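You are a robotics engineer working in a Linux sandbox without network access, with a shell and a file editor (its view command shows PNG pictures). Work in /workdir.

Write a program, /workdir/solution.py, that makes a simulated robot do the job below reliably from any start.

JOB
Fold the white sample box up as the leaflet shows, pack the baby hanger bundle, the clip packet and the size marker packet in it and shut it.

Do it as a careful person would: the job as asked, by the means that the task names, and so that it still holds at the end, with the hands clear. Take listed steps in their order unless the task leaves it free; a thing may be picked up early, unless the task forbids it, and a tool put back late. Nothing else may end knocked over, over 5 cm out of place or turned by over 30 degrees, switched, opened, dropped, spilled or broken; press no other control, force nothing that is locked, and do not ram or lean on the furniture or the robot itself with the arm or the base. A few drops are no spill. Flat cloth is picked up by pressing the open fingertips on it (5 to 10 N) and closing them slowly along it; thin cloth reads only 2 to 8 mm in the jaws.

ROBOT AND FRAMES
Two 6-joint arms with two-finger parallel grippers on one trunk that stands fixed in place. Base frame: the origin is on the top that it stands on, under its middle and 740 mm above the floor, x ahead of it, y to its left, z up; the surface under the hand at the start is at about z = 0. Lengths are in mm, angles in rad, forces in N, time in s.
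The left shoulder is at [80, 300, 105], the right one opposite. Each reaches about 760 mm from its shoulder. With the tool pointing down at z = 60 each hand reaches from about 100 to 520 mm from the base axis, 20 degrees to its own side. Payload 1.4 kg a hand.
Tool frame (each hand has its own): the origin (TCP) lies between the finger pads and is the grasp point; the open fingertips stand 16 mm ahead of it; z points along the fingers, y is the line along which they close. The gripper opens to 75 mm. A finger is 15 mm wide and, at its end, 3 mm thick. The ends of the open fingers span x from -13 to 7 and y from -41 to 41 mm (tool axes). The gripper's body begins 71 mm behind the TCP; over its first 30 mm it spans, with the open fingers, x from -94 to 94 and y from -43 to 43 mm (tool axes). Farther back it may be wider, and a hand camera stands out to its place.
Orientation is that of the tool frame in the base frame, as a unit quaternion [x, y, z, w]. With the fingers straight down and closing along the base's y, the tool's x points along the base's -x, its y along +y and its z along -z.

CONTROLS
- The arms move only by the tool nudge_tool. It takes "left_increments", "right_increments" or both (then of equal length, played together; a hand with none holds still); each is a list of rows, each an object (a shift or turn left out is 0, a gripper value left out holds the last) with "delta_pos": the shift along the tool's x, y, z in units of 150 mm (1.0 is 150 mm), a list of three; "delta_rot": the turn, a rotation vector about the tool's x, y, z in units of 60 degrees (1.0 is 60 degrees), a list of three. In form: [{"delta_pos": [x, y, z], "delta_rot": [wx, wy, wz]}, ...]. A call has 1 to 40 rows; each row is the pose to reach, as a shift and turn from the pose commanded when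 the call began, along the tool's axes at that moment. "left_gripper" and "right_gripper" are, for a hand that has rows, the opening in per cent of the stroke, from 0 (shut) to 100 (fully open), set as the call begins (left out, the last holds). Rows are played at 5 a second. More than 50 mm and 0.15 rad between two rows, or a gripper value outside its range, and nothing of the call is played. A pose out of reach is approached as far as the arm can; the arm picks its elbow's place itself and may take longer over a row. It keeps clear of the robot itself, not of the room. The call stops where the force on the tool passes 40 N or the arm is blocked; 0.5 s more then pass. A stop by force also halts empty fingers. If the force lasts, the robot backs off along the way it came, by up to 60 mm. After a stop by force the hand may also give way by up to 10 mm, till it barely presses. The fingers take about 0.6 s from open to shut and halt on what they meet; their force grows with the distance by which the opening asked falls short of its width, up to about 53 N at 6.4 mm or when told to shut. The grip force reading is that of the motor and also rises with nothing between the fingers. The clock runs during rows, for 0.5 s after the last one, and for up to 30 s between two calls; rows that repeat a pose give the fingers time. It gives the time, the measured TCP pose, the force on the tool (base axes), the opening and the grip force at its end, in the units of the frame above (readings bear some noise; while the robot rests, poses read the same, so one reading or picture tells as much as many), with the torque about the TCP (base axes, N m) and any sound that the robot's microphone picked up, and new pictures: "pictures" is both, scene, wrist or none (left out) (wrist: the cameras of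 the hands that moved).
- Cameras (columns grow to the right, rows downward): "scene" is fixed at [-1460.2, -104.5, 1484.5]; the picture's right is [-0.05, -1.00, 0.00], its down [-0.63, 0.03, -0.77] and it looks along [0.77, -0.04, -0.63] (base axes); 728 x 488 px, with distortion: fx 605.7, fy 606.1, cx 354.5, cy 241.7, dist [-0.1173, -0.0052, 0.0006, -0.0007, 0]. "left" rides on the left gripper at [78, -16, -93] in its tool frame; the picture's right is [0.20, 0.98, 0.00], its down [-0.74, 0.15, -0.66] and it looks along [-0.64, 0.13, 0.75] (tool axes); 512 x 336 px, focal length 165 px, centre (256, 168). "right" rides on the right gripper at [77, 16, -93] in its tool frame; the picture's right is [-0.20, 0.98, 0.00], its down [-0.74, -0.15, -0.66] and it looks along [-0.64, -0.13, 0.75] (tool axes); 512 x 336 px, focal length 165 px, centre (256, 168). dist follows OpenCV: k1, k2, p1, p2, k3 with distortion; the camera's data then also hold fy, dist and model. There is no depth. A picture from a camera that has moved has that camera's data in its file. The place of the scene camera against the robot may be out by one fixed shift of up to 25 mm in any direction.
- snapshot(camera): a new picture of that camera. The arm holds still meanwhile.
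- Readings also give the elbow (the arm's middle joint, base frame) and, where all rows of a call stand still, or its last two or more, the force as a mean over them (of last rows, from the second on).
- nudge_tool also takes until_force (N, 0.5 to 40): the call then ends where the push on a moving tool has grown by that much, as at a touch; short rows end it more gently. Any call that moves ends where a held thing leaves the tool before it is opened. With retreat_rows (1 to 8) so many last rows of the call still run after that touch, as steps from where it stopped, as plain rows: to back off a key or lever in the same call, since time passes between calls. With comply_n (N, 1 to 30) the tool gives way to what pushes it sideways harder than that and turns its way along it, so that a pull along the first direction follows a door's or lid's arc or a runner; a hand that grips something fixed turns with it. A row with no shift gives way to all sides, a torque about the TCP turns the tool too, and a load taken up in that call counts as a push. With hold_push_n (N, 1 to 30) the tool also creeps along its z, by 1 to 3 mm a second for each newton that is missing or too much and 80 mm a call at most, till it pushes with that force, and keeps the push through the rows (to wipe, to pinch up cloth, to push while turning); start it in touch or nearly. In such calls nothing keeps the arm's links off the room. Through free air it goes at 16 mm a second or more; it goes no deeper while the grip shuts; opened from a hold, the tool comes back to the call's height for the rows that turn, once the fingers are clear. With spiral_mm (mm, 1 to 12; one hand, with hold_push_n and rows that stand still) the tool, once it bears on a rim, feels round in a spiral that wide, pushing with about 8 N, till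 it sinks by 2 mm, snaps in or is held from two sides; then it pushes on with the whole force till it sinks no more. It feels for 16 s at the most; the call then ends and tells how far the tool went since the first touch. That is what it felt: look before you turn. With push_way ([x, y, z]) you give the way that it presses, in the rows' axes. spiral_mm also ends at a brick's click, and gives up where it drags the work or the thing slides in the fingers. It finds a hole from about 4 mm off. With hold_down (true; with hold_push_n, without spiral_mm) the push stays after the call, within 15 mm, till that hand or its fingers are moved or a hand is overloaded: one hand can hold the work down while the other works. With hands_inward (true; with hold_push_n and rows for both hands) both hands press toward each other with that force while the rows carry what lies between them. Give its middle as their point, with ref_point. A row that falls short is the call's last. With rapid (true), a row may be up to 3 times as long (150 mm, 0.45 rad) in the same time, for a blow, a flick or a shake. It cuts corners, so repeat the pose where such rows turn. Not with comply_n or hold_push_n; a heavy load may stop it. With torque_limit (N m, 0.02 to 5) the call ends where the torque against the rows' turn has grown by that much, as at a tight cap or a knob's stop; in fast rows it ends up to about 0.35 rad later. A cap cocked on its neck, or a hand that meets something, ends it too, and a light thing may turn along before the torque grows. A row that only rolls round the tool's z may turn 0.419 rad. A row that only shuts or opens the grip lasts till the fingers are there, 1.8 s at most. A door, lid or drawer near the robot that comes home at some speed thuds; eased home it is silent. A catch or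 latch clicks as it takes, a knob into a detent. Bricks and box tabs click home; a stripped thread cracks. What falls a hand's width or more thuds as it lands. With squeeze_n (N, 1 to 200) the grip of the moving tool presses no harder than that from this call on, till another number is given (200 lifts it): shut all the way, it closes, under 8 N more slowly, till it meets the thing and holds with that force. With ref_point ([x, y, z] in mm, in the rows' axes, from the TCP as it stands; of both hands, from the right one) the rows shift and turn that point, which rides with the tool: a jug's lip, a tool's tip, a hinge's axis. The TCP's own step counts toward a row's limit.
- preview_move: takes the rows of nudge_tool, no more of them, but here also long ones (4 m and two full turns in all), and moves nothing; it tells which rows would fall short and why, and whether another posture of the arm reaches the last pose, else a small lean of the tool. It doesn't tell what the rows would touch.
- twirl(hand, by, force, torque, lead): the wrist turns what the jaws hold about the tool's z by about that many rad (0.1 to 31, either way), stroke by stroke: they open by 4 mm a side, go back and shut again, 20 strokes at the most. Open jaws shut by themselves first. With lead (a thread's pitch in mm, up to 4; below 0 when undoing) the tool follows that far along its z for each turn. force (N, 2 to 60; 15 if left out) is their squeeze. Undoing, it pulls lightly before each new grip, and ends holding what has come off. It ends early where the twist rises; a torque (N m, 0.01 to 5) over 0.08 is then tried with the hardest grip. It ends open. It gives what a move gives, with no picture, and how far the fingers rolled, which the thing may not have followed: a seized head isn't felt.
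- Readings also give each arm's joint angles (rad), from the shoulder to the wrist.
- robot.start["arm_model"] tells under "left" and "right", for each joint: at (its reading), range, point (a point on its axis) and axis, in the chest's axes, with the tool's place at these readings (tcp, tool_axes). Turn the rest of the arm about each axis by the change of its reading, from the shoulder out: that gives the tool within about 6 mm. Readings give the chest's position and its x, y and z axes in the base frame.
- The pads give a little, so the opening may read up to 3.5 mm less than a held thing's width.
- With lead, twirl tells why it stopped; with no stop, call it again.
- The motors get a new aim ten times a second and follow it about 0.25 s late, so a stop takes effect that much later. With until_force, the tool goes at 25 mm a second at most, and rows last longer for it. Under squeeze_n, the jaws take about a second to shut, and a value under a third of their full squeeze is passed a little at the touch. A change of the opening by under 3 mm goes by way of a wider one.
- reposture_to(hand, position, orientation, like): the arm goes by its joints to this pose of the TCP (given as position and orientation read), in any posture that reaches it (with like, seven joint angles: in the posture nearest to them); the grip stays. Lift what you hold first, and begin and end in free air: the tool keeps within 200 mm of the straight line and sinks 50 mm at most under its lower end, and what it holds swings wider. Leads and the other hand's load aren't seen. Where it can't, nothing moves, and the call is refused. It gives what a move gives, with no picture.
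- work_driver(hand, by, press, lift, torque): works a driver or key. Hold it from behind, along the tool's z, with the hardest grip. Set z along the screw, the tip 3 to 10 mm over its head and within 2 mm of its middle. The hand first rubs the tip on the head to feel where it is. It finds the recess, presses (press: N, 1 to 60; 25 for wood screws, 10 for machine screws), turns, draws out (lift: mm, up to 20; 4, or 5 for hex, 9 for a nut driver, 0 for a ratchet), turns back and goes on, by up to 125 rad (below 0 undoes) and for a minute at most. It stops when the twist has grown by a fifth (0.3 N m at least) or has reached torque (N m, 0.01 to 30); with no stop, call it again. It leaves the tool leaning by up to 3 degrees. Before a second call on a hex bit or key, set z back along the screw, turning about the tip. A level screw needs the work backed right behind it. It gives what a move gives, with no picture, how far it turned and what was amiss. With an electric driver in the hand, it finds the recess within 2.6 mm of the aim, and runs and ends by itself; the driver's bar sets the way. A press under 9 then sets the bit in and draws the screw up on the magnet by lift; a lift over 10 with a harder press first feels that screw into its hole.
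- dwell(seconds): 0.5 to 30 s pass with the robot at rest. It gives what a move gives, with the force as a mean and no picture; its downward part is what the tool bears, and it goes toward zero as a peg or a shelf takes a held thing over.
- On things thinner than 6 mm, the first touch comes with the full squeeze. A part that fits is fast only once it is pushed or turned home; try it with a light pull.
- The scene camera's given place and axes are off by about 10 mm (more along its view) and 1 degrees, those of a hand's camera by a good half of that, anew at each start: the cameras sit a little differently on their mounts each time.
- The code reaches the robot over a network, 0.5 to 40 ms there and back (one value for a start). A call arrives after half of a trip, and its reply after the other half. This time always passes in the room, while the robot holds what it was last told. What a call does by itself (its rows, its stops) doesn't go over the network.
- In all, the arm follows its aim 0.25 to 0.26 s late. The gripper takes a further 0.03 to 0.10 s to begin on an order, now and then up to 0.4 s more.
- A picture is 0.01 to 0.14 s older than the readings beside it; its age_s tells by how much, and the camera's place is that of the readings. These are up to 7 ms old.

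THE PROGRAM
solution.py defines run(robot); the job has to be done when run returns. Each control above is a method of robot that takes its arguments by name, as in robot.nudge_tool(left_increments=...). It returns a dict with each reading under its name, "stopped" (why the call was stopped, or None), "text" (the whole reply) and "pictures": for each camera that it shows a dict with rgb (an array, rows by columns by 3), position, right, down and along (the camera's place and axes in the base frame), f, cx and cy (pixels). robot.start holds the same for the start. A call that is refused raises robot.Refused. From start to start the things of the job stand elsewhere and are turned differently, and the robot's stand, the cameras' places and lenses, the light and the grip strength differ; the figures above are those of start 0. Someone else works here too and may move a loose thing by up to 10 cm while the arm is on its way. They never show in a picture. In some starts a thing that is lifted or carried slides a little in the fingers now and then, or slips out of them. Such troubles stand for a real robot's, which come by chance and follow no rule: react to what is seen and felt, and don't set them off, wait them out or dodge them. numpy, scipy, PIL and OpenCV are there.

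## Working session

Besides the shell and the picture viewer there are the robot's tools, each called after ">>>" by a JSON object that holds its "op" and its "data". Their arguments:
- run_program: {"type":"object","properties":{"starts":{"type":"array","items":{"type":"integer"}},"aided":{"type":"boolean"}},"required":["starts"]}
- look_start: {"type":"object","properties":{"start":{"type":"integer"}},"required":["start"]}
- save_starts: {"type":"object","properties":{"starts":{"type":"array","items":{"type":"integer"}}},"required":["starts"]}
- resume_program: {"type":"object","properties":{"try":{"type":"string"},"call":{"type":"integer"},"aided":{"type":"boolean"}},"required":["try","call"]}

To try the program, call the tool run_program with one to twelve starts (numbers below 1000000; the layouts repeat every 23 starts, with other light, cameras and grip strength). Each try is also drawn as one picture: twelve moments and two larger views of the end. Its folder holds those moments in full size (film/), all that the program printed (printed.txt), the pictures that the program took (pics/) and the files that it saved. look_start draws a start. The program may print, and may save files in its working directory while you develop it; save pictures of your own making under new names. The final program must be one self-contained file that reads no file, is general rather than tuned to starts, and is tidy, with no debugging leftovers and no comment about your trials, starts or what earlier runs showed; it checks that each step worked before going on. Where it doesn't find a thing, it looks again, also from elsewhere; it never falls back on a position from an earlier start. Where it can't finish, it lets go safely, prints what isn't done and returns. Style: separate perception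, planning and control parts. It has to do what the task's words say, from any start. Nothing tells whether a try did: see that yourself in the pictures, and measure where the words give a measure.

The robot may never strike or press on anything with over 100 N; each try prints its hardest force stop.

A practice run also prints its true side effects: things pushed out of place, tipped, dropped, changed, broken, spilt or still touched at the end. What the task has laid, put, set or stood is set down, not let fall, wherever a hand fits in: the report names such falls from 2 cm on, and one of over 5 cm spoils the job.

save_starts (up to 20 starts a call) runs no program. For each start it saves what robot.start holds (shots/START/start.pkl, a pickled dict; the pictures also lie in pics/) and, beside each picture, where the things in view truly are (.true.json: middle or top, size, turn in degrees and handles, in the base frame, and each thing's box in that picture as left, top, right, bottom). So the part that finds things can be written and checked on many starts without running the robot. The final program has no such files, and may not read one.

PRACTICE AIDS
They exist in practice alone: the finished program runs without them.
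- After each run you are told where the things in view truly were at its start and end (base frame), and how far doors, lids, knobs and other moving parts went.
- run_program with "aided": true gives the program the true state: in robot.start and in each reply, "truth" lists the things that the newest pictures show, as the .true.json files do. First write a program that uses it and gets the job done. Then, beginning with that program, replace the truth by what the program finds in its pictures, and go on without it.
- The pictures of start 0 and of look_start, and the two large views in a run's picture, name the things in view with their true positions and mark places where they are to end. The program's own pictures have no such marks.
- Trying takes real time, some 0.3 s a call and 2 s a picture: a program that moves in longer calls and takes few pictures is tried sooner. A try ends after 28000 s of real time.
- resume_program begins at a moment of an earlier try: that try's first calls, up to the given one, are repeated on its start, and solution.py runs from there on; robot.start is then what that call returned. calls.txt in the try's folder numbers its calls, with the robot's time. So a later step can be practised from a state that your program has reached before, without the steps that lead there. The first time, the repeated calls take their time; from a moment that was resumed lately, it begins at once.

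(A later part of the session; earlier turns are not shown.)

```bash
cd /workdir && cat src/c_planning.py
```

```text
# ======================================================================================
# Planning: clearance and free paths
# ======================================================================================

# Spheres (x, y, z, radius) round the gripper and round one finger, in tool axes.
BODY_SPHERES = np.array([(x, y, -88, 19) for x in (-76, -45, -14) for y in (-25, 25)]
                        + [(x, y, -77, 7) for x in (-88, -66, -44, -22, 0) for y in (-37, 37)]
                        + [(-45, 0, -115, 35), (-45, 0, -145, 35), (30, 0, -108, 20), (58, 0, -104, 20)], float)
CAMERA_SPHERE = {'left': (80, -16, -100, 24), 'right': (80, 16, -100, 24)}
FINGER_SPHERES = np.array([(2, 3, -15, 4), (-16, 3, -15, 4), (-34, 3, -15, 4), (-2, 8, -40, 8), (-28, 8, -40, 8),
                           (-54, 8, -40, 8), (-5, 12, -60, 12), (-38, 12, -60, 12), (-72, 12, -60, 12)], float)
POLE_SPHERES = np.array([(0, 0, 10, 55), (0, 0, 60, 40)] + [(-0.3 * z, 0, z, 32) for z in range(100, 600, 40)], float)
BASE_RADIUS, SHOULDER_RADIUS = 42.0, 95.0
ARM_MARGIN = np.array([0, 0, 0, 20.0])
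JOINT_LEVERS = np.array([400.0, 380.0, 330.0, 200.0, 160.0, 90.0])
# The middle four joints of postures with the hand drawn in: low, half up and high.
DRAWN_IN = np.radians([(-8, 110, 78, 0), (-25, 100, 80, 0), (-35, 85, 75, 0)])


def arm_spheres(hand, q, opening):
    """Centres and radii of spheres that cover an arm from its shoulder to near its fingertips."""
    points, axes, tool = chain(hand, q)
    fingers = FINGER_SPHERES + (0, opening / 2, 0, 0)
    on_tool = np.vstack([fingers, fingers * (1, -1, 1, 1), BODY_SPHERES, CAMERA_SPHERE[hand]])
    centres = [on_tool[:, :3] @ np.swapaxes(tool[..., :3, :3], -1, -2) + tool[..., None, :3, 3]]
    radii = [on_tool[:, 3]]
    shoulder, elbow, pitch, wrist = (points[..., k, None, :] for k in range(1, 5))
    forearm = elbow + 0.057 * (pitch - elbow) - 0.231 * np.cross(axes[..., 2, None, :], pitch - elbow)
    motor = wrist + 66 * axes[..., 4, None, :]
    for start, end, shares, radius in ((wrist, motor, (0, 0.5, 1), 38), (motor, pitch, (0.5, 1), 38),
                                       (pitch, forearm, (0.2, 0.4, 0.6, 0.8, 1), 34),
                                       (elbow, shoulder, (0, 0.2, 0.4, 0.6, 0.8), 38)):
        shares = np.array(shares, float)[:, None]
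        centres.append(start * (1 - shares) + end * shares)
        radii.append(np.full(len(shares), radius))
    return np.concatenate(centres, -2), np.concatenate(radii)


def segment_distance(points, start, end):
    way = end - start
    share = np.clip(((points - start) * way).sum(-1) / ((way * way).sum(-1) + 1e-9), 0, 1)
    return np.linalg.norm(points - start - share[..., None] * way, axis=-1)


def self_clearance(hand, q):
    """How far an arm stays outside the zones that the robot keeps free round its upper arm, its base and the trunk."""
    points, _, tool = chain(hand, q)
    marks = np.array([(*CAMERA_SPHERE[hand][:3], 72, 92), (-94, 0, -88, 124, 135), (0, 0, -88, 104, 115),
                      (0, 40, 0, 80, 92), (0, -40, 0, 80, 92)], float)
    places = marks[:, :3] @ np.swapaxes(tool[..., :3, :3], -1, -2) + tool[..., None, :3, 3]
    to_arm = segment_distance(places, points[..., None, 1, :], points[..., None, 2, :]) - marks[:, 3]
    to_base = segment_distance(places, ARM_BASE[hand] - 150 * Z, ARM_BASE[hand]) - marks[:, 4]
    to_trunk = segment_distance(np.zeros(2), points[..., 2:4, :2], points[..., 3:5, :2]).min(-1) - 108
    wrist = points[..., 4, :] - ARM_BASE[hand]
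    ahead = wrist[..., 0] * np.cos(q[..., 0]) + wrist[..., 1] * np.sin(q[..., 0]) - 60
    return np.min([to_arm.min(-1), to_base.min(-1), to_trunk, ahead, 3 * (156 - np.degrees(q[..., 2]))], 0)


def base_spheres(hand):
    return np.array([(*ARM_BASE[hand][:2], z, BASE_RADIUS) for z in (20, 60, 110)])


def standing_spheres(hand, q, opening):
    """Spheres round an arm that stands still; the robot also keeps the other arm away from between its fingers."""
    centres, radii = arm_spheres(hand, q, opening)
    return np.vstack([np.r_[tool_pose(hand, q)[:3, 3], 38.0], np.c_[centres, radii]])


def sphere_distance(points, spheres):
    distances = cdist(points.reshape(-1, 3), spheres[:, :3])
    distances -= spheres[:, 3]
    return distances.min(-1).reshape(points.shape[:-1])


def leaflet_distance(points, leaflet):
    if leaflet is None:
        return np.full(points.shape[:-1], 1e3)
    x, y, z = np.moveaxis((points - leaflet[:3, 3]) @ leaflet[:3, :3], -1, 0)
    face = z * sind(LEAFLET_LEAN) - (y + LEAFLET_DEPTH / 2) * cosd(LEAFLET_LEAN)
    return beyond(np.stack([np.abs(x) - LEAFLET_WIDTH / 2, np.maximum(face, y - LEAFLET_DEPTH / 2),
                            z - LEAFLET_HEIGHT], -1))


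def box_distance(points, box, touched=()):
    nearest = np.full(points.shape[:-1], 1e3)
    for (name, panel), frame in zip(PANELS.items(), [] if box is None else box.frames()):
        if name not in touched:
            nearest = np.minimum(nearest, panel.distance(frame, points))
    return nearest


class World:
    """What is known of the things on the table and of the arms."""

    def __init__(self):
        self.box = self.leaflet = None
        self.items = {}
        self.errors = dict.fromkeys(HANDS, USUAL_ERRORS)
        self.bodies = {}

    def distance(self, hand, points, box, touched=(), alone=False):
        """How far points of an arm are from the table, the leaflet, the box and the rest of the robot; if alone,
        only the shoulder of the other arm counts."""
        other = other_hand(hand)
        body = np.r_[ARM_BASE[other] + 45 * Z, SHOULDER_RADIUS] if alone else self.bodies[other] + ARM_MARGIN
        robot = np.vstack([POLE_SPHERES, base_spheres(other), body])
        return np.min([points[..., 2], sphere_distance(points, robot), leaflet_distance(points, self.leaflet),
                       box_distance(points, box, touched)], 0)

    def clearance(self, hand, q, opening, box, touched=(), alone=False):
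        centres, radii = arm_spheres(hand, q, opening)
        return (self.distance(hand, centres, box, touched, alone) - radii).min(-1)

    def room(self, hand, q, opening, load=()):
        """The clearance for travel, which also counts the fingertips and the points of a load (tool axes)."""
        tool = tool_pose(hand, q)
        points = np.array([FINGERTIP + (0, side * (opening / 2 + 1.5), 0) for side in (-1, 0, 1)] + list(load))
        points = points @ np.swapaxes(tool[..., :3, :3], -1, -2) + tool[..., None, :3, 3]
        tips = np.minimum(self.distance(hand, points, self.box) - 5, points[..., 2] - ITEM_HEIGHT).min(-1)
        if len(load):
            own = np.concatenate([segment_distance(points, *np.moveaxis(chain(hand, q)[0][..., None, 1:3, :], -2, 0)),
                                  sphere_distance(points, base_spheres(hand)) + 40], -1)
            tips = np.minimum(tips, own.min(-1) - 40)
        return np.min([tips, self.clearance(hand, q, opening, self.box), self_clearance(hand, q)], 0)

    def screens(self, hand=None, body=None):
        """Spheres round the parts of the robot that may stand in a picture; a hand's camera knows its own gripper."""
        bodies = self.bodies | ({hand: (self.bodies[hand] if body is None else body)[-10:]} if hand else {})
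        return np.vstack([POLE_SPHERES, *map(base_spheres, HANDS), *bodies.values()])

    def item_points(self, name, place=None):
        return apply(self.items[name] if place is None else place, outline_points(ITEMS[name].shape))

    def ground_room(self, points, without=()):
        """How far points (in rows) stay from the leaflet, the trunk and the things on the table."""
        room = np.minimum(leaflet_distance(points, self.leaflet), sphere_distance(points, POLE_SPHERES[:2]))
        for name in set(self.items) - set(without):
            room = np.minimum(room, sphere_distance(points, np.insert(self.item_points(name), 3, 4.0, 1)))
        return room.min(-1)


def joint_line(hand, postures, shift_a_row=36.0, turn_a_row=7.0):
    """Rows along straight lines in joint space."""
    rows = []
    for a, b in zip(postures, postures[1:]):
        tools = tool_pose(hand, np.linspace(a, b, 7))
        steps = np.array([gap(A, B) for A, B in zip(tools, tools[1:])]).max(0) * 6
        count = int(max(steps[0] / shift_a_row, steps[1] / turn_a_row, np.degrees(np.abs(b - a).max()) / 9)) + 1
        rows += list(np.linspace(a, b, count + 1)[1:])
    return np.array(rows)


def find_path(room, start, goal, wanted):
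    """Postures from start to goal between which room(postures) stays large: a roadmap that is checked lazily."""
    ends = np.array([start, goal])
    at_ends = room(ends) - 2

    def free(q):
        away = np.linalg.norm((q[:, None] - ends) * JOINT_LEVERS, axis=-1)
        return room(q) >= np.minimum((at_ends + 0.1 * away).min(1), wanted)

    def leg_free(a, b):
        return free(np.linspace(a, b, int(np.linalg.norm((b - a) * JOINT_LEVERS) / 12) + 3)).all()

    if leg_free(start, goal):
        return [start, goal]
    random = np.random.default_rng(0)
    for count in (250, 800, 2000):
        shares = random.choice([0, 0, 0.2, 0.4, 0.6, 0.8, 1, 1], (count, 1))
        nodes = start * (1 - shares) + goal * shares
        drawn_in = DRAWN_IN[random.choice(len(DRAWN_IN), count)]
        nodes[:, 1:5] += random.choice([0, 0.3, 0.6, 1], (count, 1)) * (drawn_in - nodes[:, 1:5])
        nodes += random.choice([10, 25, 50, 90], (count, 1)) / JOINT_LEVERS * random.normal(size=(count, 6))
        nodes = np.clip(nodes, JOINT_LOW + 0.08, JOINT_HIGH - 0.08)
        nodes = np.vstack([ends, nodes[free(nodes)]])
        tree = KDTree(nodes * JOINT_LEVERS)
        lengths, near = (each[:, 1:] for each in tree.query(tree.data, min(25, len(nodes))))
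        graph = csr_matrix(((lengths * (1 + lengths / 400)).ravel(), near.ravel(), near.shape[1] * np.arange(len(nodes) + 1)))
        graph.resize(len(nodes), len(nodes))
        graph, good = graph.maximum(graph.T), set()
        for _ in range(60):
            before, route = dijkstra(graph, indices=1, return_predecessors=True)[1], [0]
            while before[route[-1]] >= 0:
                route.append(before[route[-1]])
            if route[-1] != 1:
                break
            for a, b in set(zip(route, route[1:])) - good:
                if leg_free(nodes[a], nodes[b]):
                    good.add((a, b))
                else:
                    graph[a, b] = graph[b, a] = np.inf
            if good.issuperset(zip(route, route[1:])):
                path = [start]
                while len(route) > 1:
                    far = next(k for k in range(len(route) - 1, 0, -1) if k == 1 or leg_free(path[-1], nodes[route[k]]))
                    route = route[far:]
                    path.append(nodes[route[0]])
                return path
    return None


def free_path(world, hand, start, goal, opening, load=()):
    for wanted in (18.0, 6.0):
        path = find_path(lambda q: world.room(hand, q, opening, load), start, goal, wanted)
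        if path:
            return joint_line(hand, path)
    raise Failure(f'no free path for the {hand} arm')


# ======================================================================================
# Planning: where to look from
# ======================================================================================

def pan_posture(hand, bearing):
    """A posture close to the arm's base from which its camera looks out over the table."""
    return joints_for(hand, flat_pose(*ARM_BASE[hand][:2], bearing) @ shift(250, 0, 140) @ DOWN)


def rest_posture(hand):
    return pan_posture(hand, 10 if hand == 'left' else -75)


def aimed_postures(view, focus, distances, freedom, seed):
    """Random postures that have a point in the picture of a hand's camera; with more freedom, farther from its middle."""
    azimuth, elevation, distance, roll, nod, side = np.random.default_rng(seed).uniform(
        (0, 30 - 18 * freedom, distances[0], -180, -28, -22 - 16 * freedom),
        (360, 88, distances[1] + 80 * freedom, 180, 4 + 10 * freedom, 22 + 16 * freedom), (6000 + 9000 * freedom, 6)).T
    axes = Rotation.from_euler('ZX', np.c_[azimuth, -90 - elevation], degrees=True)
    cameras = np.tile(np.eye(4), (len(azimuth), 1, 1))
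    cameras[:, :3, 3] = focus - distance[:, None] * axes.apply(Z)
    cameras[:, :3, :3] = (axes * Rotation.from_euler('ZXY', np.c_[roll, nod, side], degrees=True)).as_matrix()
    postures = joints_for(view.hand, cameras @ inverse(view.mount))
    return postures[joint_margin(postures) > 9]


def view_postures(world, view, focus, start, distances, count):
    """Free postures, near ones first, from which a hand's camera has a point in its picture."""
    found = np.zeros((0, 6))
    for freedom, least in ((0, 0), (1, 0), (1, -15)):
        if len(found) < (6 if least else count):
            postures = aimed_postures(view, focus, distances, freedom, count - least)
            centres, radii = arm_spheres(view.hand, postures, STROKE)
            apart = (sphere_distance(centres, world.bodies[other_hand(view.hand)]) - radii)[:, :-3].min(-1)
            spare = np.minimum(world.room(view.hand, postures, STROKE) - 25, (apart - 70) / 2)
            found = np.vstack([found, postures[spare > least]])
    if not len(found):
        raise Failure(f'the {view.hand} hand cannot look there')
    order = np.argsort(travel_cost(found, start))
    return found[np.r_[order[:count // 2], order[count // 2::max(1, len(order) * 2 // count)]][:count]]


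def steep_view(world, view, focus, start):
    """The posture from which a hand's camera tells best where a point on the table lies."""
    postures = view_postures(world, view, focus, start, (150, 450), 80)
    offsets = (tool_pose(view.hand, postures) @ view.mount)[:, :3, 3] - focus
    return postures[np.argmin((offsets ** 2).sum(1) / offsets[:, 2] / 200 + 0.5 * travel_cost(postures, start))]


def travel_cost(postures, start):
    return np.linalg.norm((postures - start) * JOINT_LEVERS, axis=-1) / 400


def view_gains(world, view, unknowns, postures):
    """For each posture: the information about the unknowns that a picture from there should give."""
    readings = postures - joint_errors(view.hand, postures, world.errors[view.hand])
    return np.array([unknowns.gain(view.imagined(read, world.screens(view.hand, standing_spheres(view.hand, q, STROKE))),
                                   world.leaflet) for q, read in zip(postures, readings)])


def view_costs(postures, start, taken, travel_weight):
    """Far postures take time, and those near one already taken tell little that is new."""
    return travel_weight * travel_cost(postures, start) + sum(np.exp(-(travel_cost(postures, q) / 0.3) ** 2) for q in taken)


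def best_view(information, gains, measures, costs):
    """The view that leaves the least doubt in some measures (rows of factors of the unknowns), for its cost."""
    doubts = np.einsum('ij,njk,ik->n', measures, np.linalg.inv(information + gains), measures)
< truncated lines 280-584 >
...ont_choice(box):
    steps = front_raising(box)
    return Choice('right', styles('front wall', (-10, 0, 10)), lambda style: [
        Key(holding_front(style, box, *steps[0], 62), 55, box, FRONT),
        *[Key(holding_front(style, box, *step), 3, box, FRONT) for step in steps[::2]],
        Key(holding_front(style, box, *steps[-1]), 3, box, FRONT),
        Key(holding_front(style, box, 48, 112, 62), 24, box, FRONT)], Style.dislike)


ROLL_OPENING = 50.0


def rolling_tools(style, box):
    """The inner fingertip pushes the inner wall over; the first pose is just short of it."""
    crease, angles = box.crease('front wall'), np.array([box.angles[name] for name in FRONT])
    steps = [(*angles, 17, 0, 18)]
    steps += [(front, angles[1] + k / 2, min(angles[2] + 4 * k, 78), 17 + k, -k, 1.5)
              for k, front in enumerate(np.linspace(angles[0], 90, 6)[1:], 1)]
    steps += [(90, 12, 78, 25, -5, 1.5), (90, 13, 93, 28, -5, 1.5), (90, 15, 105, 31, -5, 1.5)]
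    tools = []
    for *state, along, tilt, off in steps:
        point = apply(inverse(crease) @ box.folded(dict(zip(FRONT, state))).panel('inner wall'), (0, along, -off))
        tools.append(style.tool(crease, point[1] + 3 * max(0.0, sind(sum(state))), point[2], tilt, ROLL_OPENING))
    return tools


def straddling(style, box, opening, height, palm=0.0):
    """The outer finger against the front wall; with palm = 1 the hand leans so that its body meets the wall's top."""
    side = -1 if style.flip else 1
    leaned = Style(-side * 35 * palm, style.lean + palm * (side * 24 - style.lean), style.flip)
    return leaned.tool(box.crease('front wall'), 1.5 - opening, height, 0, opening)


def roll_choice(box):
    return Choice('right', [Style(0, lean, flip) for lean in (-10, 0, 10) for flip in (0, 1)], lambda style: [
        *[Key(tool, ROLL_OPENING, box, FRONT) for tool in rolling_tools(style, box)[::4]],
        Key(straddling(style, box, 10, 27), 10, box, FRONT),
        Key(straddling(style, box, 10, 18, 1), 10, box, FRONT + FRONT_EARS + SIDES, (-32 * Z, PALM))], Style.dislike)


def sides_choices(box):
    upright = box.folded(dict.fromkeys(SIDES, 86.0))
    return ([stroke_choice(box, name) for name in SIDES if box.angles[name] < 45]
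            + [side_choice(upright, name) for name in SIDES] + [pin_choice(upright)])


def front_choices(box):
    """The actions that make the front of the box, each with the box as it will be by then."""
    creased = box.folded({'inner wall': 60.0, 'wall top': 8.0})
    eared = creased.folded(dict.fromkeys(FRONT_EARS, 84.0))
    return [stroke_choice(box, 'inner wall'), pin_choice(box), *ears_choices(creased, FRONT_EARS), break_choice(eared),
            front_choice(eared.folded({'front wall': 20.0})), roll_choice(eared.folded({'front wall': 47.0}))]


def wall_tool(style, box, name, radius=34.0):
    return style.holding(box.crease(name), max(box.angles[name], 72.0), radius)


def wall_choice(box, name, later):
    """The hand takes a wall and follows it through later states of the box."""
    touched = (name,)
    return Choice('right', styles(name, (-45, *LEANS, 45)), lambda style: [
        Key(wall_tool(style, box, name, 78), 36, box, touched),
        *[Key(wall_tool(style, each, name, radius), 24, each, touched) for each in [box] + later for radius in (34, 70)]],
        Style.dislike)


def plan_carry(world, box, route):
    """The wall, the style and the part of a route through which one grip can slide the box."""
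    plans = []
    for name in SIDES:
        if box.angles[name] > 45:
            choice = wall_choice(box, name, [box.moved(place) for place in route])
            costs = np.maximum.accumulate(choice.key_costs(world), 1)[:, 4::2] + choice.dislikes[:, None]
            costs += 3.0 * np.arange(len(route))[::-1] ** 0.5
            option, last = np.unravel_index(costs.argmin(), costs.shape)
            plans.append((costs.min(), name, choice.options[option], route[:last + 1]))
    if not plans or min(plans)[0] >= 1000:
        raise Failure('no wall of the box can be gripped')
    return min(plans)[1:]


# ======================================================================================
# Planning: shutting the lid
# ======================================================================================

# How far the lid swings when it is first raised, where it then rests, and how far it has swung when the right hand
# takes it over from the left, while the tuck is bent, and when the tuck is inside.
SWING_RAISED, SWING_REST = 86.0, 30.0
SWING_OVER, SWING_BEND, SWING_BENT, SWING_IN = 140.0, 151.0, 155.0, 168.0
TUCK_BENT = 110.0


class LidWay(NamedTuple):
    """The left fingertips on the tuck's outer face, pointing forward over the box and downward."""
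    along: float
    yaw: float
    roll: float
    pitches: tuple

    def tool(self, box, swing):
        point = apply(box.swung(swing).panel('tuck'), (self.along, 18, -CARD / 2))
        pitch = np.interp(swing, (SWING_REST, SWING_OVER), self.pitches)
        return (pose(box.place[:3, :3], point) @ turn(Z, self.yaw) @ turn(X, pitch - 90) @ turn(Z, self.roll - 90)
                @ DOWN @ shift(*-FINGERTIP))

    def start(self, box):
        """Just behind the tuck."""
        return shift(*30 * box.place[:3, 1] + 30 * sind(box.swing) * Z) @ self.tool(box, box.swing)


def lid_choice(box, last):
    ways = itertools.product((70, 80), (15, 0, -15), (-100, -70, 70, 100), itertools.product((15, 30, 45), (30, 40, 50)))
    return Choice('left', [LidWay(*each) for each in ways], lambda way: [
        Key(way.start(box), 0, box),
        *[Key(way.tool(box, swing), 0, box.swung(swing), ('lid', 'tuck')) for swing in np.linspace(box.swing, last, 5)]],
        lambda way: 0.01 * abs(way.yaw))


def floor_press_choice(box):
    """The right hand presses on the floor while the lid is first raised."""
    def keys(option):
        tool = reaching('right', apply(box.place, (*option[0], CARD)), *option[1:])
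        return [Key(shift(z=80) @ tool, 0, box), Key(tool, 0, box.swung(SWING_RAISED), (), (-PRESS * Z, FINGERTIP))]
    return Choice('right', itertools.product(itertools.product((-40, 0), (-20, -40)), (-10, 0, 15), (0, 60, -60)), keys)


def raising_choices(box):
    return [floor_press_choice(box), lid_choice(box, SWING_RAISED)]


def stop_tool(style, box, off=0.0):
    """The shut fingers stand before the front wall as a stop, and lean away from the lid's path."""
    return style.tool(box.crease('front wall'), 5 + off, 22 + off, -32)


def stop_choice(box):
    over = box.swung(SWING_OVER)
    return Choice('right', [Style(*each) for each in itertools.product((-40, -60), LEANS, (0, 1))], lambda style: [
        Key(stop_tool(style, box, off), 0, over, FRONT + FRONT_EARS) for off in (0, 35)], Style.dislike)


def lid_touch(box, slant, off=0.0):
    """The right fingertips on the lid, near its front edge."""
    return reaching('right', apply(box.panel('lid'), (-50, PANELS['lid'].length - 28, -CARD / 2 - off)), *slant)


def takeover_choice(box):
    over, lower = box.swung(SWING_OVER), box.swung(SWING_BEND)
    return Choice('right', itertools.product((10, 20, 30, 45), (0, 40, -40, 80, -80)), lambda slant: [
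        Key(lid_touch(each, slant, off), 0, each) for each, off in ((over, 30), (over, 0), (lower, 0), (lower, 40))],
        lambda slant: 0.005 * (slant[0] + abs(slant[1])))


ASTRIDE_OPENING, ASTRIDE_TILT = 58.0, 32.0


def astride(style, box):
    """One left fingertip stands behind the back wall as a stop, and the other holds the lid down."""
    ahead = ASTRIDE_OPENING * cosd(ASTRIDE_TILT) - CARD / 2
    height = PANELS['back wall'].length + (ahead * sind(box.swing) + CARD / 2) / -cosd(box.swing)
    return style.tool(box.crease('back wall'), -ahead, height, -ASTRIDE_TILT, ASTRIDE_OPENING)


def astride_choice(box):
    bend, inside = box.swung(SWING_BEND), box.swung(SWING_IN)
    return Choice('left', [Style(10, lean, flip) for lean in LEANS for flip in (0, 1)], lambda style: [
        Key(shift(*20 * box.place[:3, 1] + 25 * Z) @ astride(style, bend), ASTRIDE_OPENING, bend),
        Key(astride(style, inside), ASTRIDE_OPENING, inside, ('lid', 'back wall') + BACK_EARS,
            (-10 * Z, style.inner(ASTRIDE_OPENING)))], Style.dislike)


TUCK_OPENING, TUCK_TOUCH = 50.0, 34.0


def tuck_tool(style, box, off=0.0):
    """The pad of the outer finger on the tuck's outer face, and the inner finger just above the lid."""
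    frame, tilt = box.crease('front wall'), np.interp(box.swing + box.angles['tuck'], (210, 255), (-12, -24))
    y, z = apply(inverse(frame) @ box.panel('tuck'), (0, TUCK_TOUCH, -CARD / 2 - off))[1:]
    return style.tool(frame, y - TUCK_OPENING * cosd(tilt), max(z, 65.0) - TUCK_OPENING * sind(tilt), tilt, TUCK_OPENING)


def tucking(box):
    """The states of the box while the tuck is pushed back, and then while the lid sinks with the tuck behind the wall."""
    swings = np.linspace(box.swing, SWING_BENT, 5)
    steps = [*zip(np.linspace(box.angles['tuck'], TUCK_BENT, 5), swings), (TUCK_BENT - 3, 162.0), (TUCK_BENT - 7, SWING_IN)]
    return [box.folded({'tuck': angle}).swung(swing) for angle, swing in steps]


def tuck_choice(box):
    steps = tucking(box.swung(SWING_BEND))
    return Choice('right', [Style(*each) for each in itertools.product((0, -20), (-20, -10, 0, 10, 20), (0, 1))], lambda style: [
        Key(tuck_tool(style, each, off), TUCK_OPENING, each, ('tuck', 'lid') + FRONT)
        for each, off in [(steps[0], 20)] + [(each, 0) for each in steps[::2]]], Style.dislike)


LID_OPENING = 37.0


def lid_pressed(style, box, off=0.0):
    """One fingertip on the lid, and the other above the top of the front wall."""
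    frame = box.crease('front wall')
    y, z = apply(inverse(frame) @ box.panel('lid'), (0, PANELS['lid'].length - 30, -CARD / 2))[1:]
    return style.tool(frame, y, z + off, 1 + max(0.0, 180 - box.swing), LID_OPENING)


def press_choice(box):
    inside, shut = (box.folded({'tuck': 90.0}).swung(swing) for swing in (SWING_IN, 180))
    return Choice('right', [Style(*each) for each in itertools.product((0, 30), LEANS, (0, 1))], lambda style: [
        Key(lid_pressed(style, inside, 25), LID_OPENING, inside),
        Key(lid_pressed(style, shut), LID_OPENING, shut, (), (-14 * Z, FINGERTIP))], Style.dislike)


def tuck_inside(box):
    """Whether the edge of the tuck is behind the front wall and below its top."""
    y, z = apply(inverse(box.place) @ box.panel('tuck'), (0, PANELS['tuck'].length, 0))[1:]
    return y > -93 and z < 60 and box.swing > SWING_BENT


def closing_choices(box):
    return [stop_choice(box), lid_choice(box, SWING_OVER), takeover_choice(box), astride_choice(box),
            tuck_choice(box), press_choice(box)]


# ======================================================================================
# Planning: the things to pack
# ======================================================================================

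PACKED = {'baby hanger bundle': [flat_pose(0, 21, 0)],
          'clip packet': [flat_pose(56, -27, yaw) for yaw in (90, -90)],
          'size marker packet': [flat_pose(-56, -27, yaw) for yaw in (90, -90)]}
HOVER = 80.0


def item_tool(style, name, place, height=2.5):
    return style.tool(place @ shift(y=ITEMS[name].grip_y), 0, height)


def item_opening(name):
    return min(STROKE, ITEMS[name].width + 28)


def transfer_choice(world, hand, name, start, targets, dislikes=None):
    """The hand takes a thing at one place and sets it down at one of the targets, with the same grip."""
    dislikes = np.zeros(len(targets)) if dislikes is None else dislikes
    grips = [Style(0, lean, flip) for lean in (-38, -25, -12, 0, 12, 25) for flip in (0, 1)]
    grips = [style._replace(lean=-style.lean) if style.flip else style for style in grips]
    width = ITEMS[name].width
    return Choice(hand, itertools.product(grips, range(len(targets))), lambda option: [
        Key(item_tool(option[0], name, place, height), opening, world.box)
        for place, opening in ((start, item_opening(name)), (targets[option[1]], width + 10))
        for height in (HOVER, 2.5)], lambda option: option[0].dislike() + dislikes[option[1]])


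def parking_places(world, sights, name, boxes, centre):
    """A spot for a thing, in several turns: on bare table, in the right hand's reach, and clear of the other
    things and of the given boxes, each with its margin."""
    radius = np.linalg.norm(outline_points(ITEMS[name].shape)[:, :2], axis=1).max()
    disc = np.array([(r * cosd(a), r * sind(a), 1.0) for r in (radius / 2, radius) for a in range(0, 360, 30)])
    middles = centre[:3, 3] + np.array([(x, y, 0) for x in range(-240, 241, 15) for y in range(-240, 241, 15)])
    points = middles[:, None] + disc
    room = np.min([world.ground_room(points, [name]) - 25, leaflet_distance(points, world.leaflet).min(1) - 50]
                  + [sphere_distance(points, base_spheres(hand)).min(1) - 80 for hand in HANDS]
                  + [box_distance(points, box).min(1) - margin for box, margin in boxes], 0)
    costs = (np.linalg.norm(middles - centre[:3, 3], axis=1) / 100 + np.maximum(0, 15 - room) / 5
             + np.maximum(0, np.linalg.norm((middles - ARM_BASE['right'])[:, :2], axis=1) - 430) / 20
             + 4 * (1 - table_share(sights, points * (1, 1, 0))))
    return [flat_pose(*middles[costs.argmin(), :2], yaw) for yaw in range(0, 360, 30)]


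def drag_choice(world, hand, name):
    """The shut fingers draw a thing nearer that is too far to be gripped: by its far edge, or else by its top."""
    start, points, item = world.items[name], world.item_points(name), ITEMS[name]
    inward, half = unit((ARM_BASE[hand] - start[:3, 3]) * (1, 1, 0)), np.abs(outline_points(item.shape)).max(0)
    holds = [(apply(start, (0, item.grip_y, ITEM_HEIGHT)), inward)]
    holds += [(apply(start, side * (half + 12) + 8 * Z), -start[:3, :3] @ side) for side in (X, -X, Y, -Y)
              if item.solid and inward @ start[:3, :3] @ side < -0.5]
    drags = [(point, length * apply(turn(Z, angle), way)) for point, way in holds
             for length in (50, 90, 130, 170) for angle in (0, 25, -25)]

    def dislike(option):
        (point, way), pitch, roll = option
        swept = points + np.linspace(0.3, 1, 5)[:, None, None] * way
        room = min(world.ground_room(swept, [name]).min(), box_distance(swept, world.box).min())
        left = np.linalg.norm((start[:3, 3] + way - ARM_BASE[hand])[:2])
        return (1000 * (room < 10) + max(0.0, 50 - room) / 15 + max(0.0, left - 470) / 25 + 0.01 * (pitch + abs(roll) / 2)
                + 4 * (point[2] == ITEM_HEIGHT) * (1 + (pitch > 40 and roll != 0)))

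    return Choice(hand, itertools.product(drags, (20, 32, 44, 52, 60), (0, 60, -60, 95, -95)), lambda option: [
        Key(reaching(hand, option[0][0] + step, *option[1:]), 0, world.box) for step in (45 * Z, 0 * Z, option[0][1])], dislike)
```

```bash
cd /workdir && cat src/g_job.py
```

```text
# ======================================================================================
# The job
# ======================================================================================

FRONT_PLACE = work_place(497, -85, 47)
BACK_PLACE = work_place(520, -65, 50)
WING_PLACE = work_place(700, -85, 50)
TUCK_PLACE = work_place(600, -45, 30)
PACKING_PLACE = work_place(570, -40, 30)
CLOSING_PLACE = work_place(395, -15, 27)
PARKING_PLACE = work_place(130, 160, 0)


class Job:
    def __init__(self, rig):
        self.rig, self.world = rig, rig.world
        self.eyes = Eyes(rig)
        self.hands = Hands(rig, self.eyes)

    def steps(self):
        return [('find the box and the things', self.find_all), ('make room for the box', self.make_room),
                ('fold the sides up', self.fold_sides), ('crease the inner wall', self.crease_inner_wall),
                ('fold the front ears in', self.fold_front_ears), ('fold the front wall up', self.fold_front_wall),
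                ('roll the inner wall over', self.lock_front), ('fold the back ears in', self.fold_back_ears),
                ('fold the wings', self.fold_wings), ('fold the tuck', self.fold_tuck),
                ('fold the back wall up', self.fold_back_wall), ('pack the things', self.pack),
                ('shut the lid', self.shut)]

    def angle(self, name):
        return unrolled(self.world.box, name).angles[name]

    def until(self, done, action, check, tries):
        """Repeat an action, and a look at what it did, till a condition holds."""
        for _ in range(tries):
            if done():
                return
            try:
                action()
            except Failure as trouble:
                print(f'trying again, as {trouble}')
                self.hands.let_go()
            check()
        if not done():
            raise Failure(f'{tries} tries did not do it')

    def fold(self, name, wanted, action, tries, watch=(), slack=0):
        """Repeat an action till a crease is seen to be folded by an angle; after some tries a little less will do."""
        def check():
            self.eyes.look(dict.fromkeys(watch, 20) | {name: 60})

        with contextlib.suppress(Failure):
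            self.until(lambda: self.angle(name) >= wanted, action, check, 2)
        self.until(lambda: self.angle(name) >= wanted - slack, action, check, tries - 2)

    def bring(self, wanted, actions):
        """Slide the box to where some actions are in reach."""
        world = self.world
        goal = choose_place(world, world.box, wanted, actions)
        self.until(lambda: np.all(np.less(gap(world.box.place, goal), (16, 5))), lambda: self.hands.slide(goal),
                   self.eyes.look, 8)

    def find_all(self):
        self.eyes.survey()
        for name in ITEMS:
            if not self.eyes.spot(name, self.eyes.surveyed):
                self.eyes.search(name)

    def footprints(self):
        """The box as it lies and at the places where it will lie next, each with a margin."""
        box, later = self.world.box, dict.fromkeys(SIDES + FRONT, 90.0)
        if box.angles['back wall'] > 10:
            return [(box.folded({'back wall': 0.0}), 15.0)]
        if box.angles['front wall'] < 45:
            return [(box, 15.0), (Box(FRONT_PLACE), 35.0)]
        return [(box, 15.0), (Box(WING_PLACE, later), 50.0), (Box(TUCK_PLACE, later), 40.0)]

    def move_item(self, name, targets):
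        """One move that brings a thing to one of the targets, or else nearer to the right hand."""
        world, arms = self.world, self.rig.arms
        start = world.items[name]
        if targets and transfer_choice(world, 'right', name, start, targets).best(world, alone=True)[0] < 2 * POOR:
            self.hands.rest(arms['left'])
            return self.hands.transfer(arms['right'], name, targets)
        sights = [card_sight(view, world.errors) for view in self.eyes.surveyed if view.hand]
        spots = parking_places(world, sights, name, self.footprints(), PARKING_PLACE)
        costs = {hand: transfer_choice(world, hand, name, start, spots).best(world, alone=True)[0] for hand in HANDS}
        hand = min(HANDS, key=lambda each: min(costs[each], 2 * POOR) + np.linalg.norm(start[:3, 3] - ARM_BASE[each]) / 50)
        self.hands.rest(arms[other_hand(hand)])
        if costs[hand] < 2 * POOR:
            return self.hands.transfer(arms[hand], name, spots)
        return self.hands.drag(arms[hand], name)

    def make_room(self, fetch=False):
        """Park the things that lie in the box's way; with fetch also those that the box would cut off."""
        def clear(name):
            points = self.world.item_points(name)
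            beyond_box = apply(inverse(self.world.box.place), points)[:, 1].max() < -100
            return not (fetch and beyond_box) and all(box_distance(points, box).min() > margin - 10
                                                      for box, margin in self.footprints())

        for name in ITEMS:
            self.until(lambda: clear(name), lambda: self.move_item(name, []), lambda: None, 6)
        self.hands.rest(self.hands.left)

    def lift(self, name, least):
        self.fold(name, least, lambda: self.hands.stroke(name), 8, slack=4)

    def fold_sides(self):
        """Lift the sides that are in reach, so that the box can be slid by them to where the rest is in reach."""
        costs = {name: lifting_cost(self.world, self.world.box, name) for name in SIDES}
        self.lift(min(SIDES, key=costs.get), 48)
        self.bring(FRONT_PLACE, sides_choices)
        for name in sorted(SIDES, key=self.angle):
            self.lift(name, 48)
        for name in SIDES:
            self.fold(name, 84, lambda: self.hands.bend_side(name), 4, slack=2)

    def crease_inner_wall(self):
        def stroke():
            self.bring(FRONT_PLACE, front_choices)
            self.hands.stroke('inner wall')

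        self.fold('inner wall', 55, stroke, 9, slack=2)

    def pinned(self, action, *arguments):
        self.hands.pin()
        action(*arguments)

    def fold_ears(self, names):
        for name in names[::-1]:
            self.fold(name, 79, lambda: self.pinned(self.hands.bend_ear, name), 6, slack=4)

    def fold_front_ears(self):
        self.eyes.look(dict.fromkeys(FRONT_EARS, 30))
        self.fold_ears(FRONT_EARS)

    def fold_front_wall(self):
        self.fold('front wall', 12, lambda: self.pinned(self.hands.break_front), 4, ['inner wall'])
        self.fold('front wall', 38, lambda: self.pinned(self.hands.raise_front), 4, ['inner wall'], slack=4)

    def lock_front(self):
        self.fold('front wall', 82, lambda: self.pinned(self.hands.roll_inner_wall), 4)

    def fold_back_ears(self):
        self.eyes.look(dict.fromkeys(BACK_EARS, 30))
        self.bring(BACK_PLACE, lambda box: ears_choices(box, BACK_EARS) + [pin_choice(box)])
        self.fold_ears(BACK_EARS)
        self.hands.rest(self.hands.left)

    def fold_wings(self):
        self.make_room(fetch=True)
        self.bring(WING_PLACE, lambda box: [choice(box, name) for name in WINGS for choice in (stroke_choice, wing_choice)])
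        for name in WINGS[::-1]:
            self.lift(name, 46)
            self.fold(name, 86, lambda: self.hands.bend_wing(name), 4, slack=2)

    def fold_tuck(self):
        self.bring(TUCK_PLACE, lambda box: [stroke_choice(box, 'tuck')])
        self.lift('tuck', 55)

    def fold_back_wall(self):
        self.bring(PACKING_PLACE, raising_choices)
        self.fold('back wall', 20, self.hands.raise_lid, 3)

    def packed(self, name, slack):
        """Whether a thing lies on the floor of the box, where it leaves room for the wings and the tuck."""
        x, y = apply(inverse(self.world.box.place), self.world.item_points(name))[:, :2].T
        return np.abs(x).max() < 104 + slack and y.min() > -79 - slack and y.max() < 87 + slack

    def pack(self):
        for name in ITEMS:
            def move():
                self.move_item(name, [self.world.box.place @ shift(z=CARD) @ place for place in PACKED[name]])

            self.until(lambda: self.packed(name, 7), move, lambda: None, 8)
            with contextlib.suppress(Failure):
                self.until(lambda: self.packed(name, 0), move, lambda: None, 1)
            self.until(lambda: self.packed(name, 7), move, lambda: None, 4)

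    def tuck_lid_in(self):
        hands, eyes = self.hands, self.eyes
        if self.world.box.swing > SWING_REST + 20:
            hands.let_go()
            eyes.look({'back wall': 60, 'lid': 45, 'tuck': 45})
        if self.world.box.swing < 100:
            self.bring(CLOSING_PLACE, closing_choices)
        if self.world.box.swing < SWING_OVER:
            hands.push_lid()
            eyes.look({'lid': 12})
        holding = hands.straddle_hinge()
        eyes.look({'lid': 12})
        hands.tuck_in(holding)

    def shut(self):
        world, spans = self.world, {'lid': 21, 'tuck': 54}
        self.until(lambda: tuck_inside(world.box), self.tuck_lid_in, lambda: self.eyes.look(spans), 4)
        self.hands.press_lid()
        self.eyes.look({'lid': 21})
        self.until(lambda: world.box.swing > 173, self.hands.press_lid, lambda: self.eyes.look({'lid': 21}), 2)

    def withdraw(self):
        self.hands.let_go()
        for arm in self.rig.arms.values():
            with contextlib.suppress(Failure):
                self.hands.rest(arm)


def run(robot):
    job = Job(Rig(robot, World()))
    steps = job.steps()
    for index, (_, step) in enumerate(steps):
        try:
            step()
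        except Failure as trouble:
            print(f'Gave up, as {trouble}. Not done: {", ".join(what for what, _ in steps[index:])}.')
            break
    job.withdraw()
```

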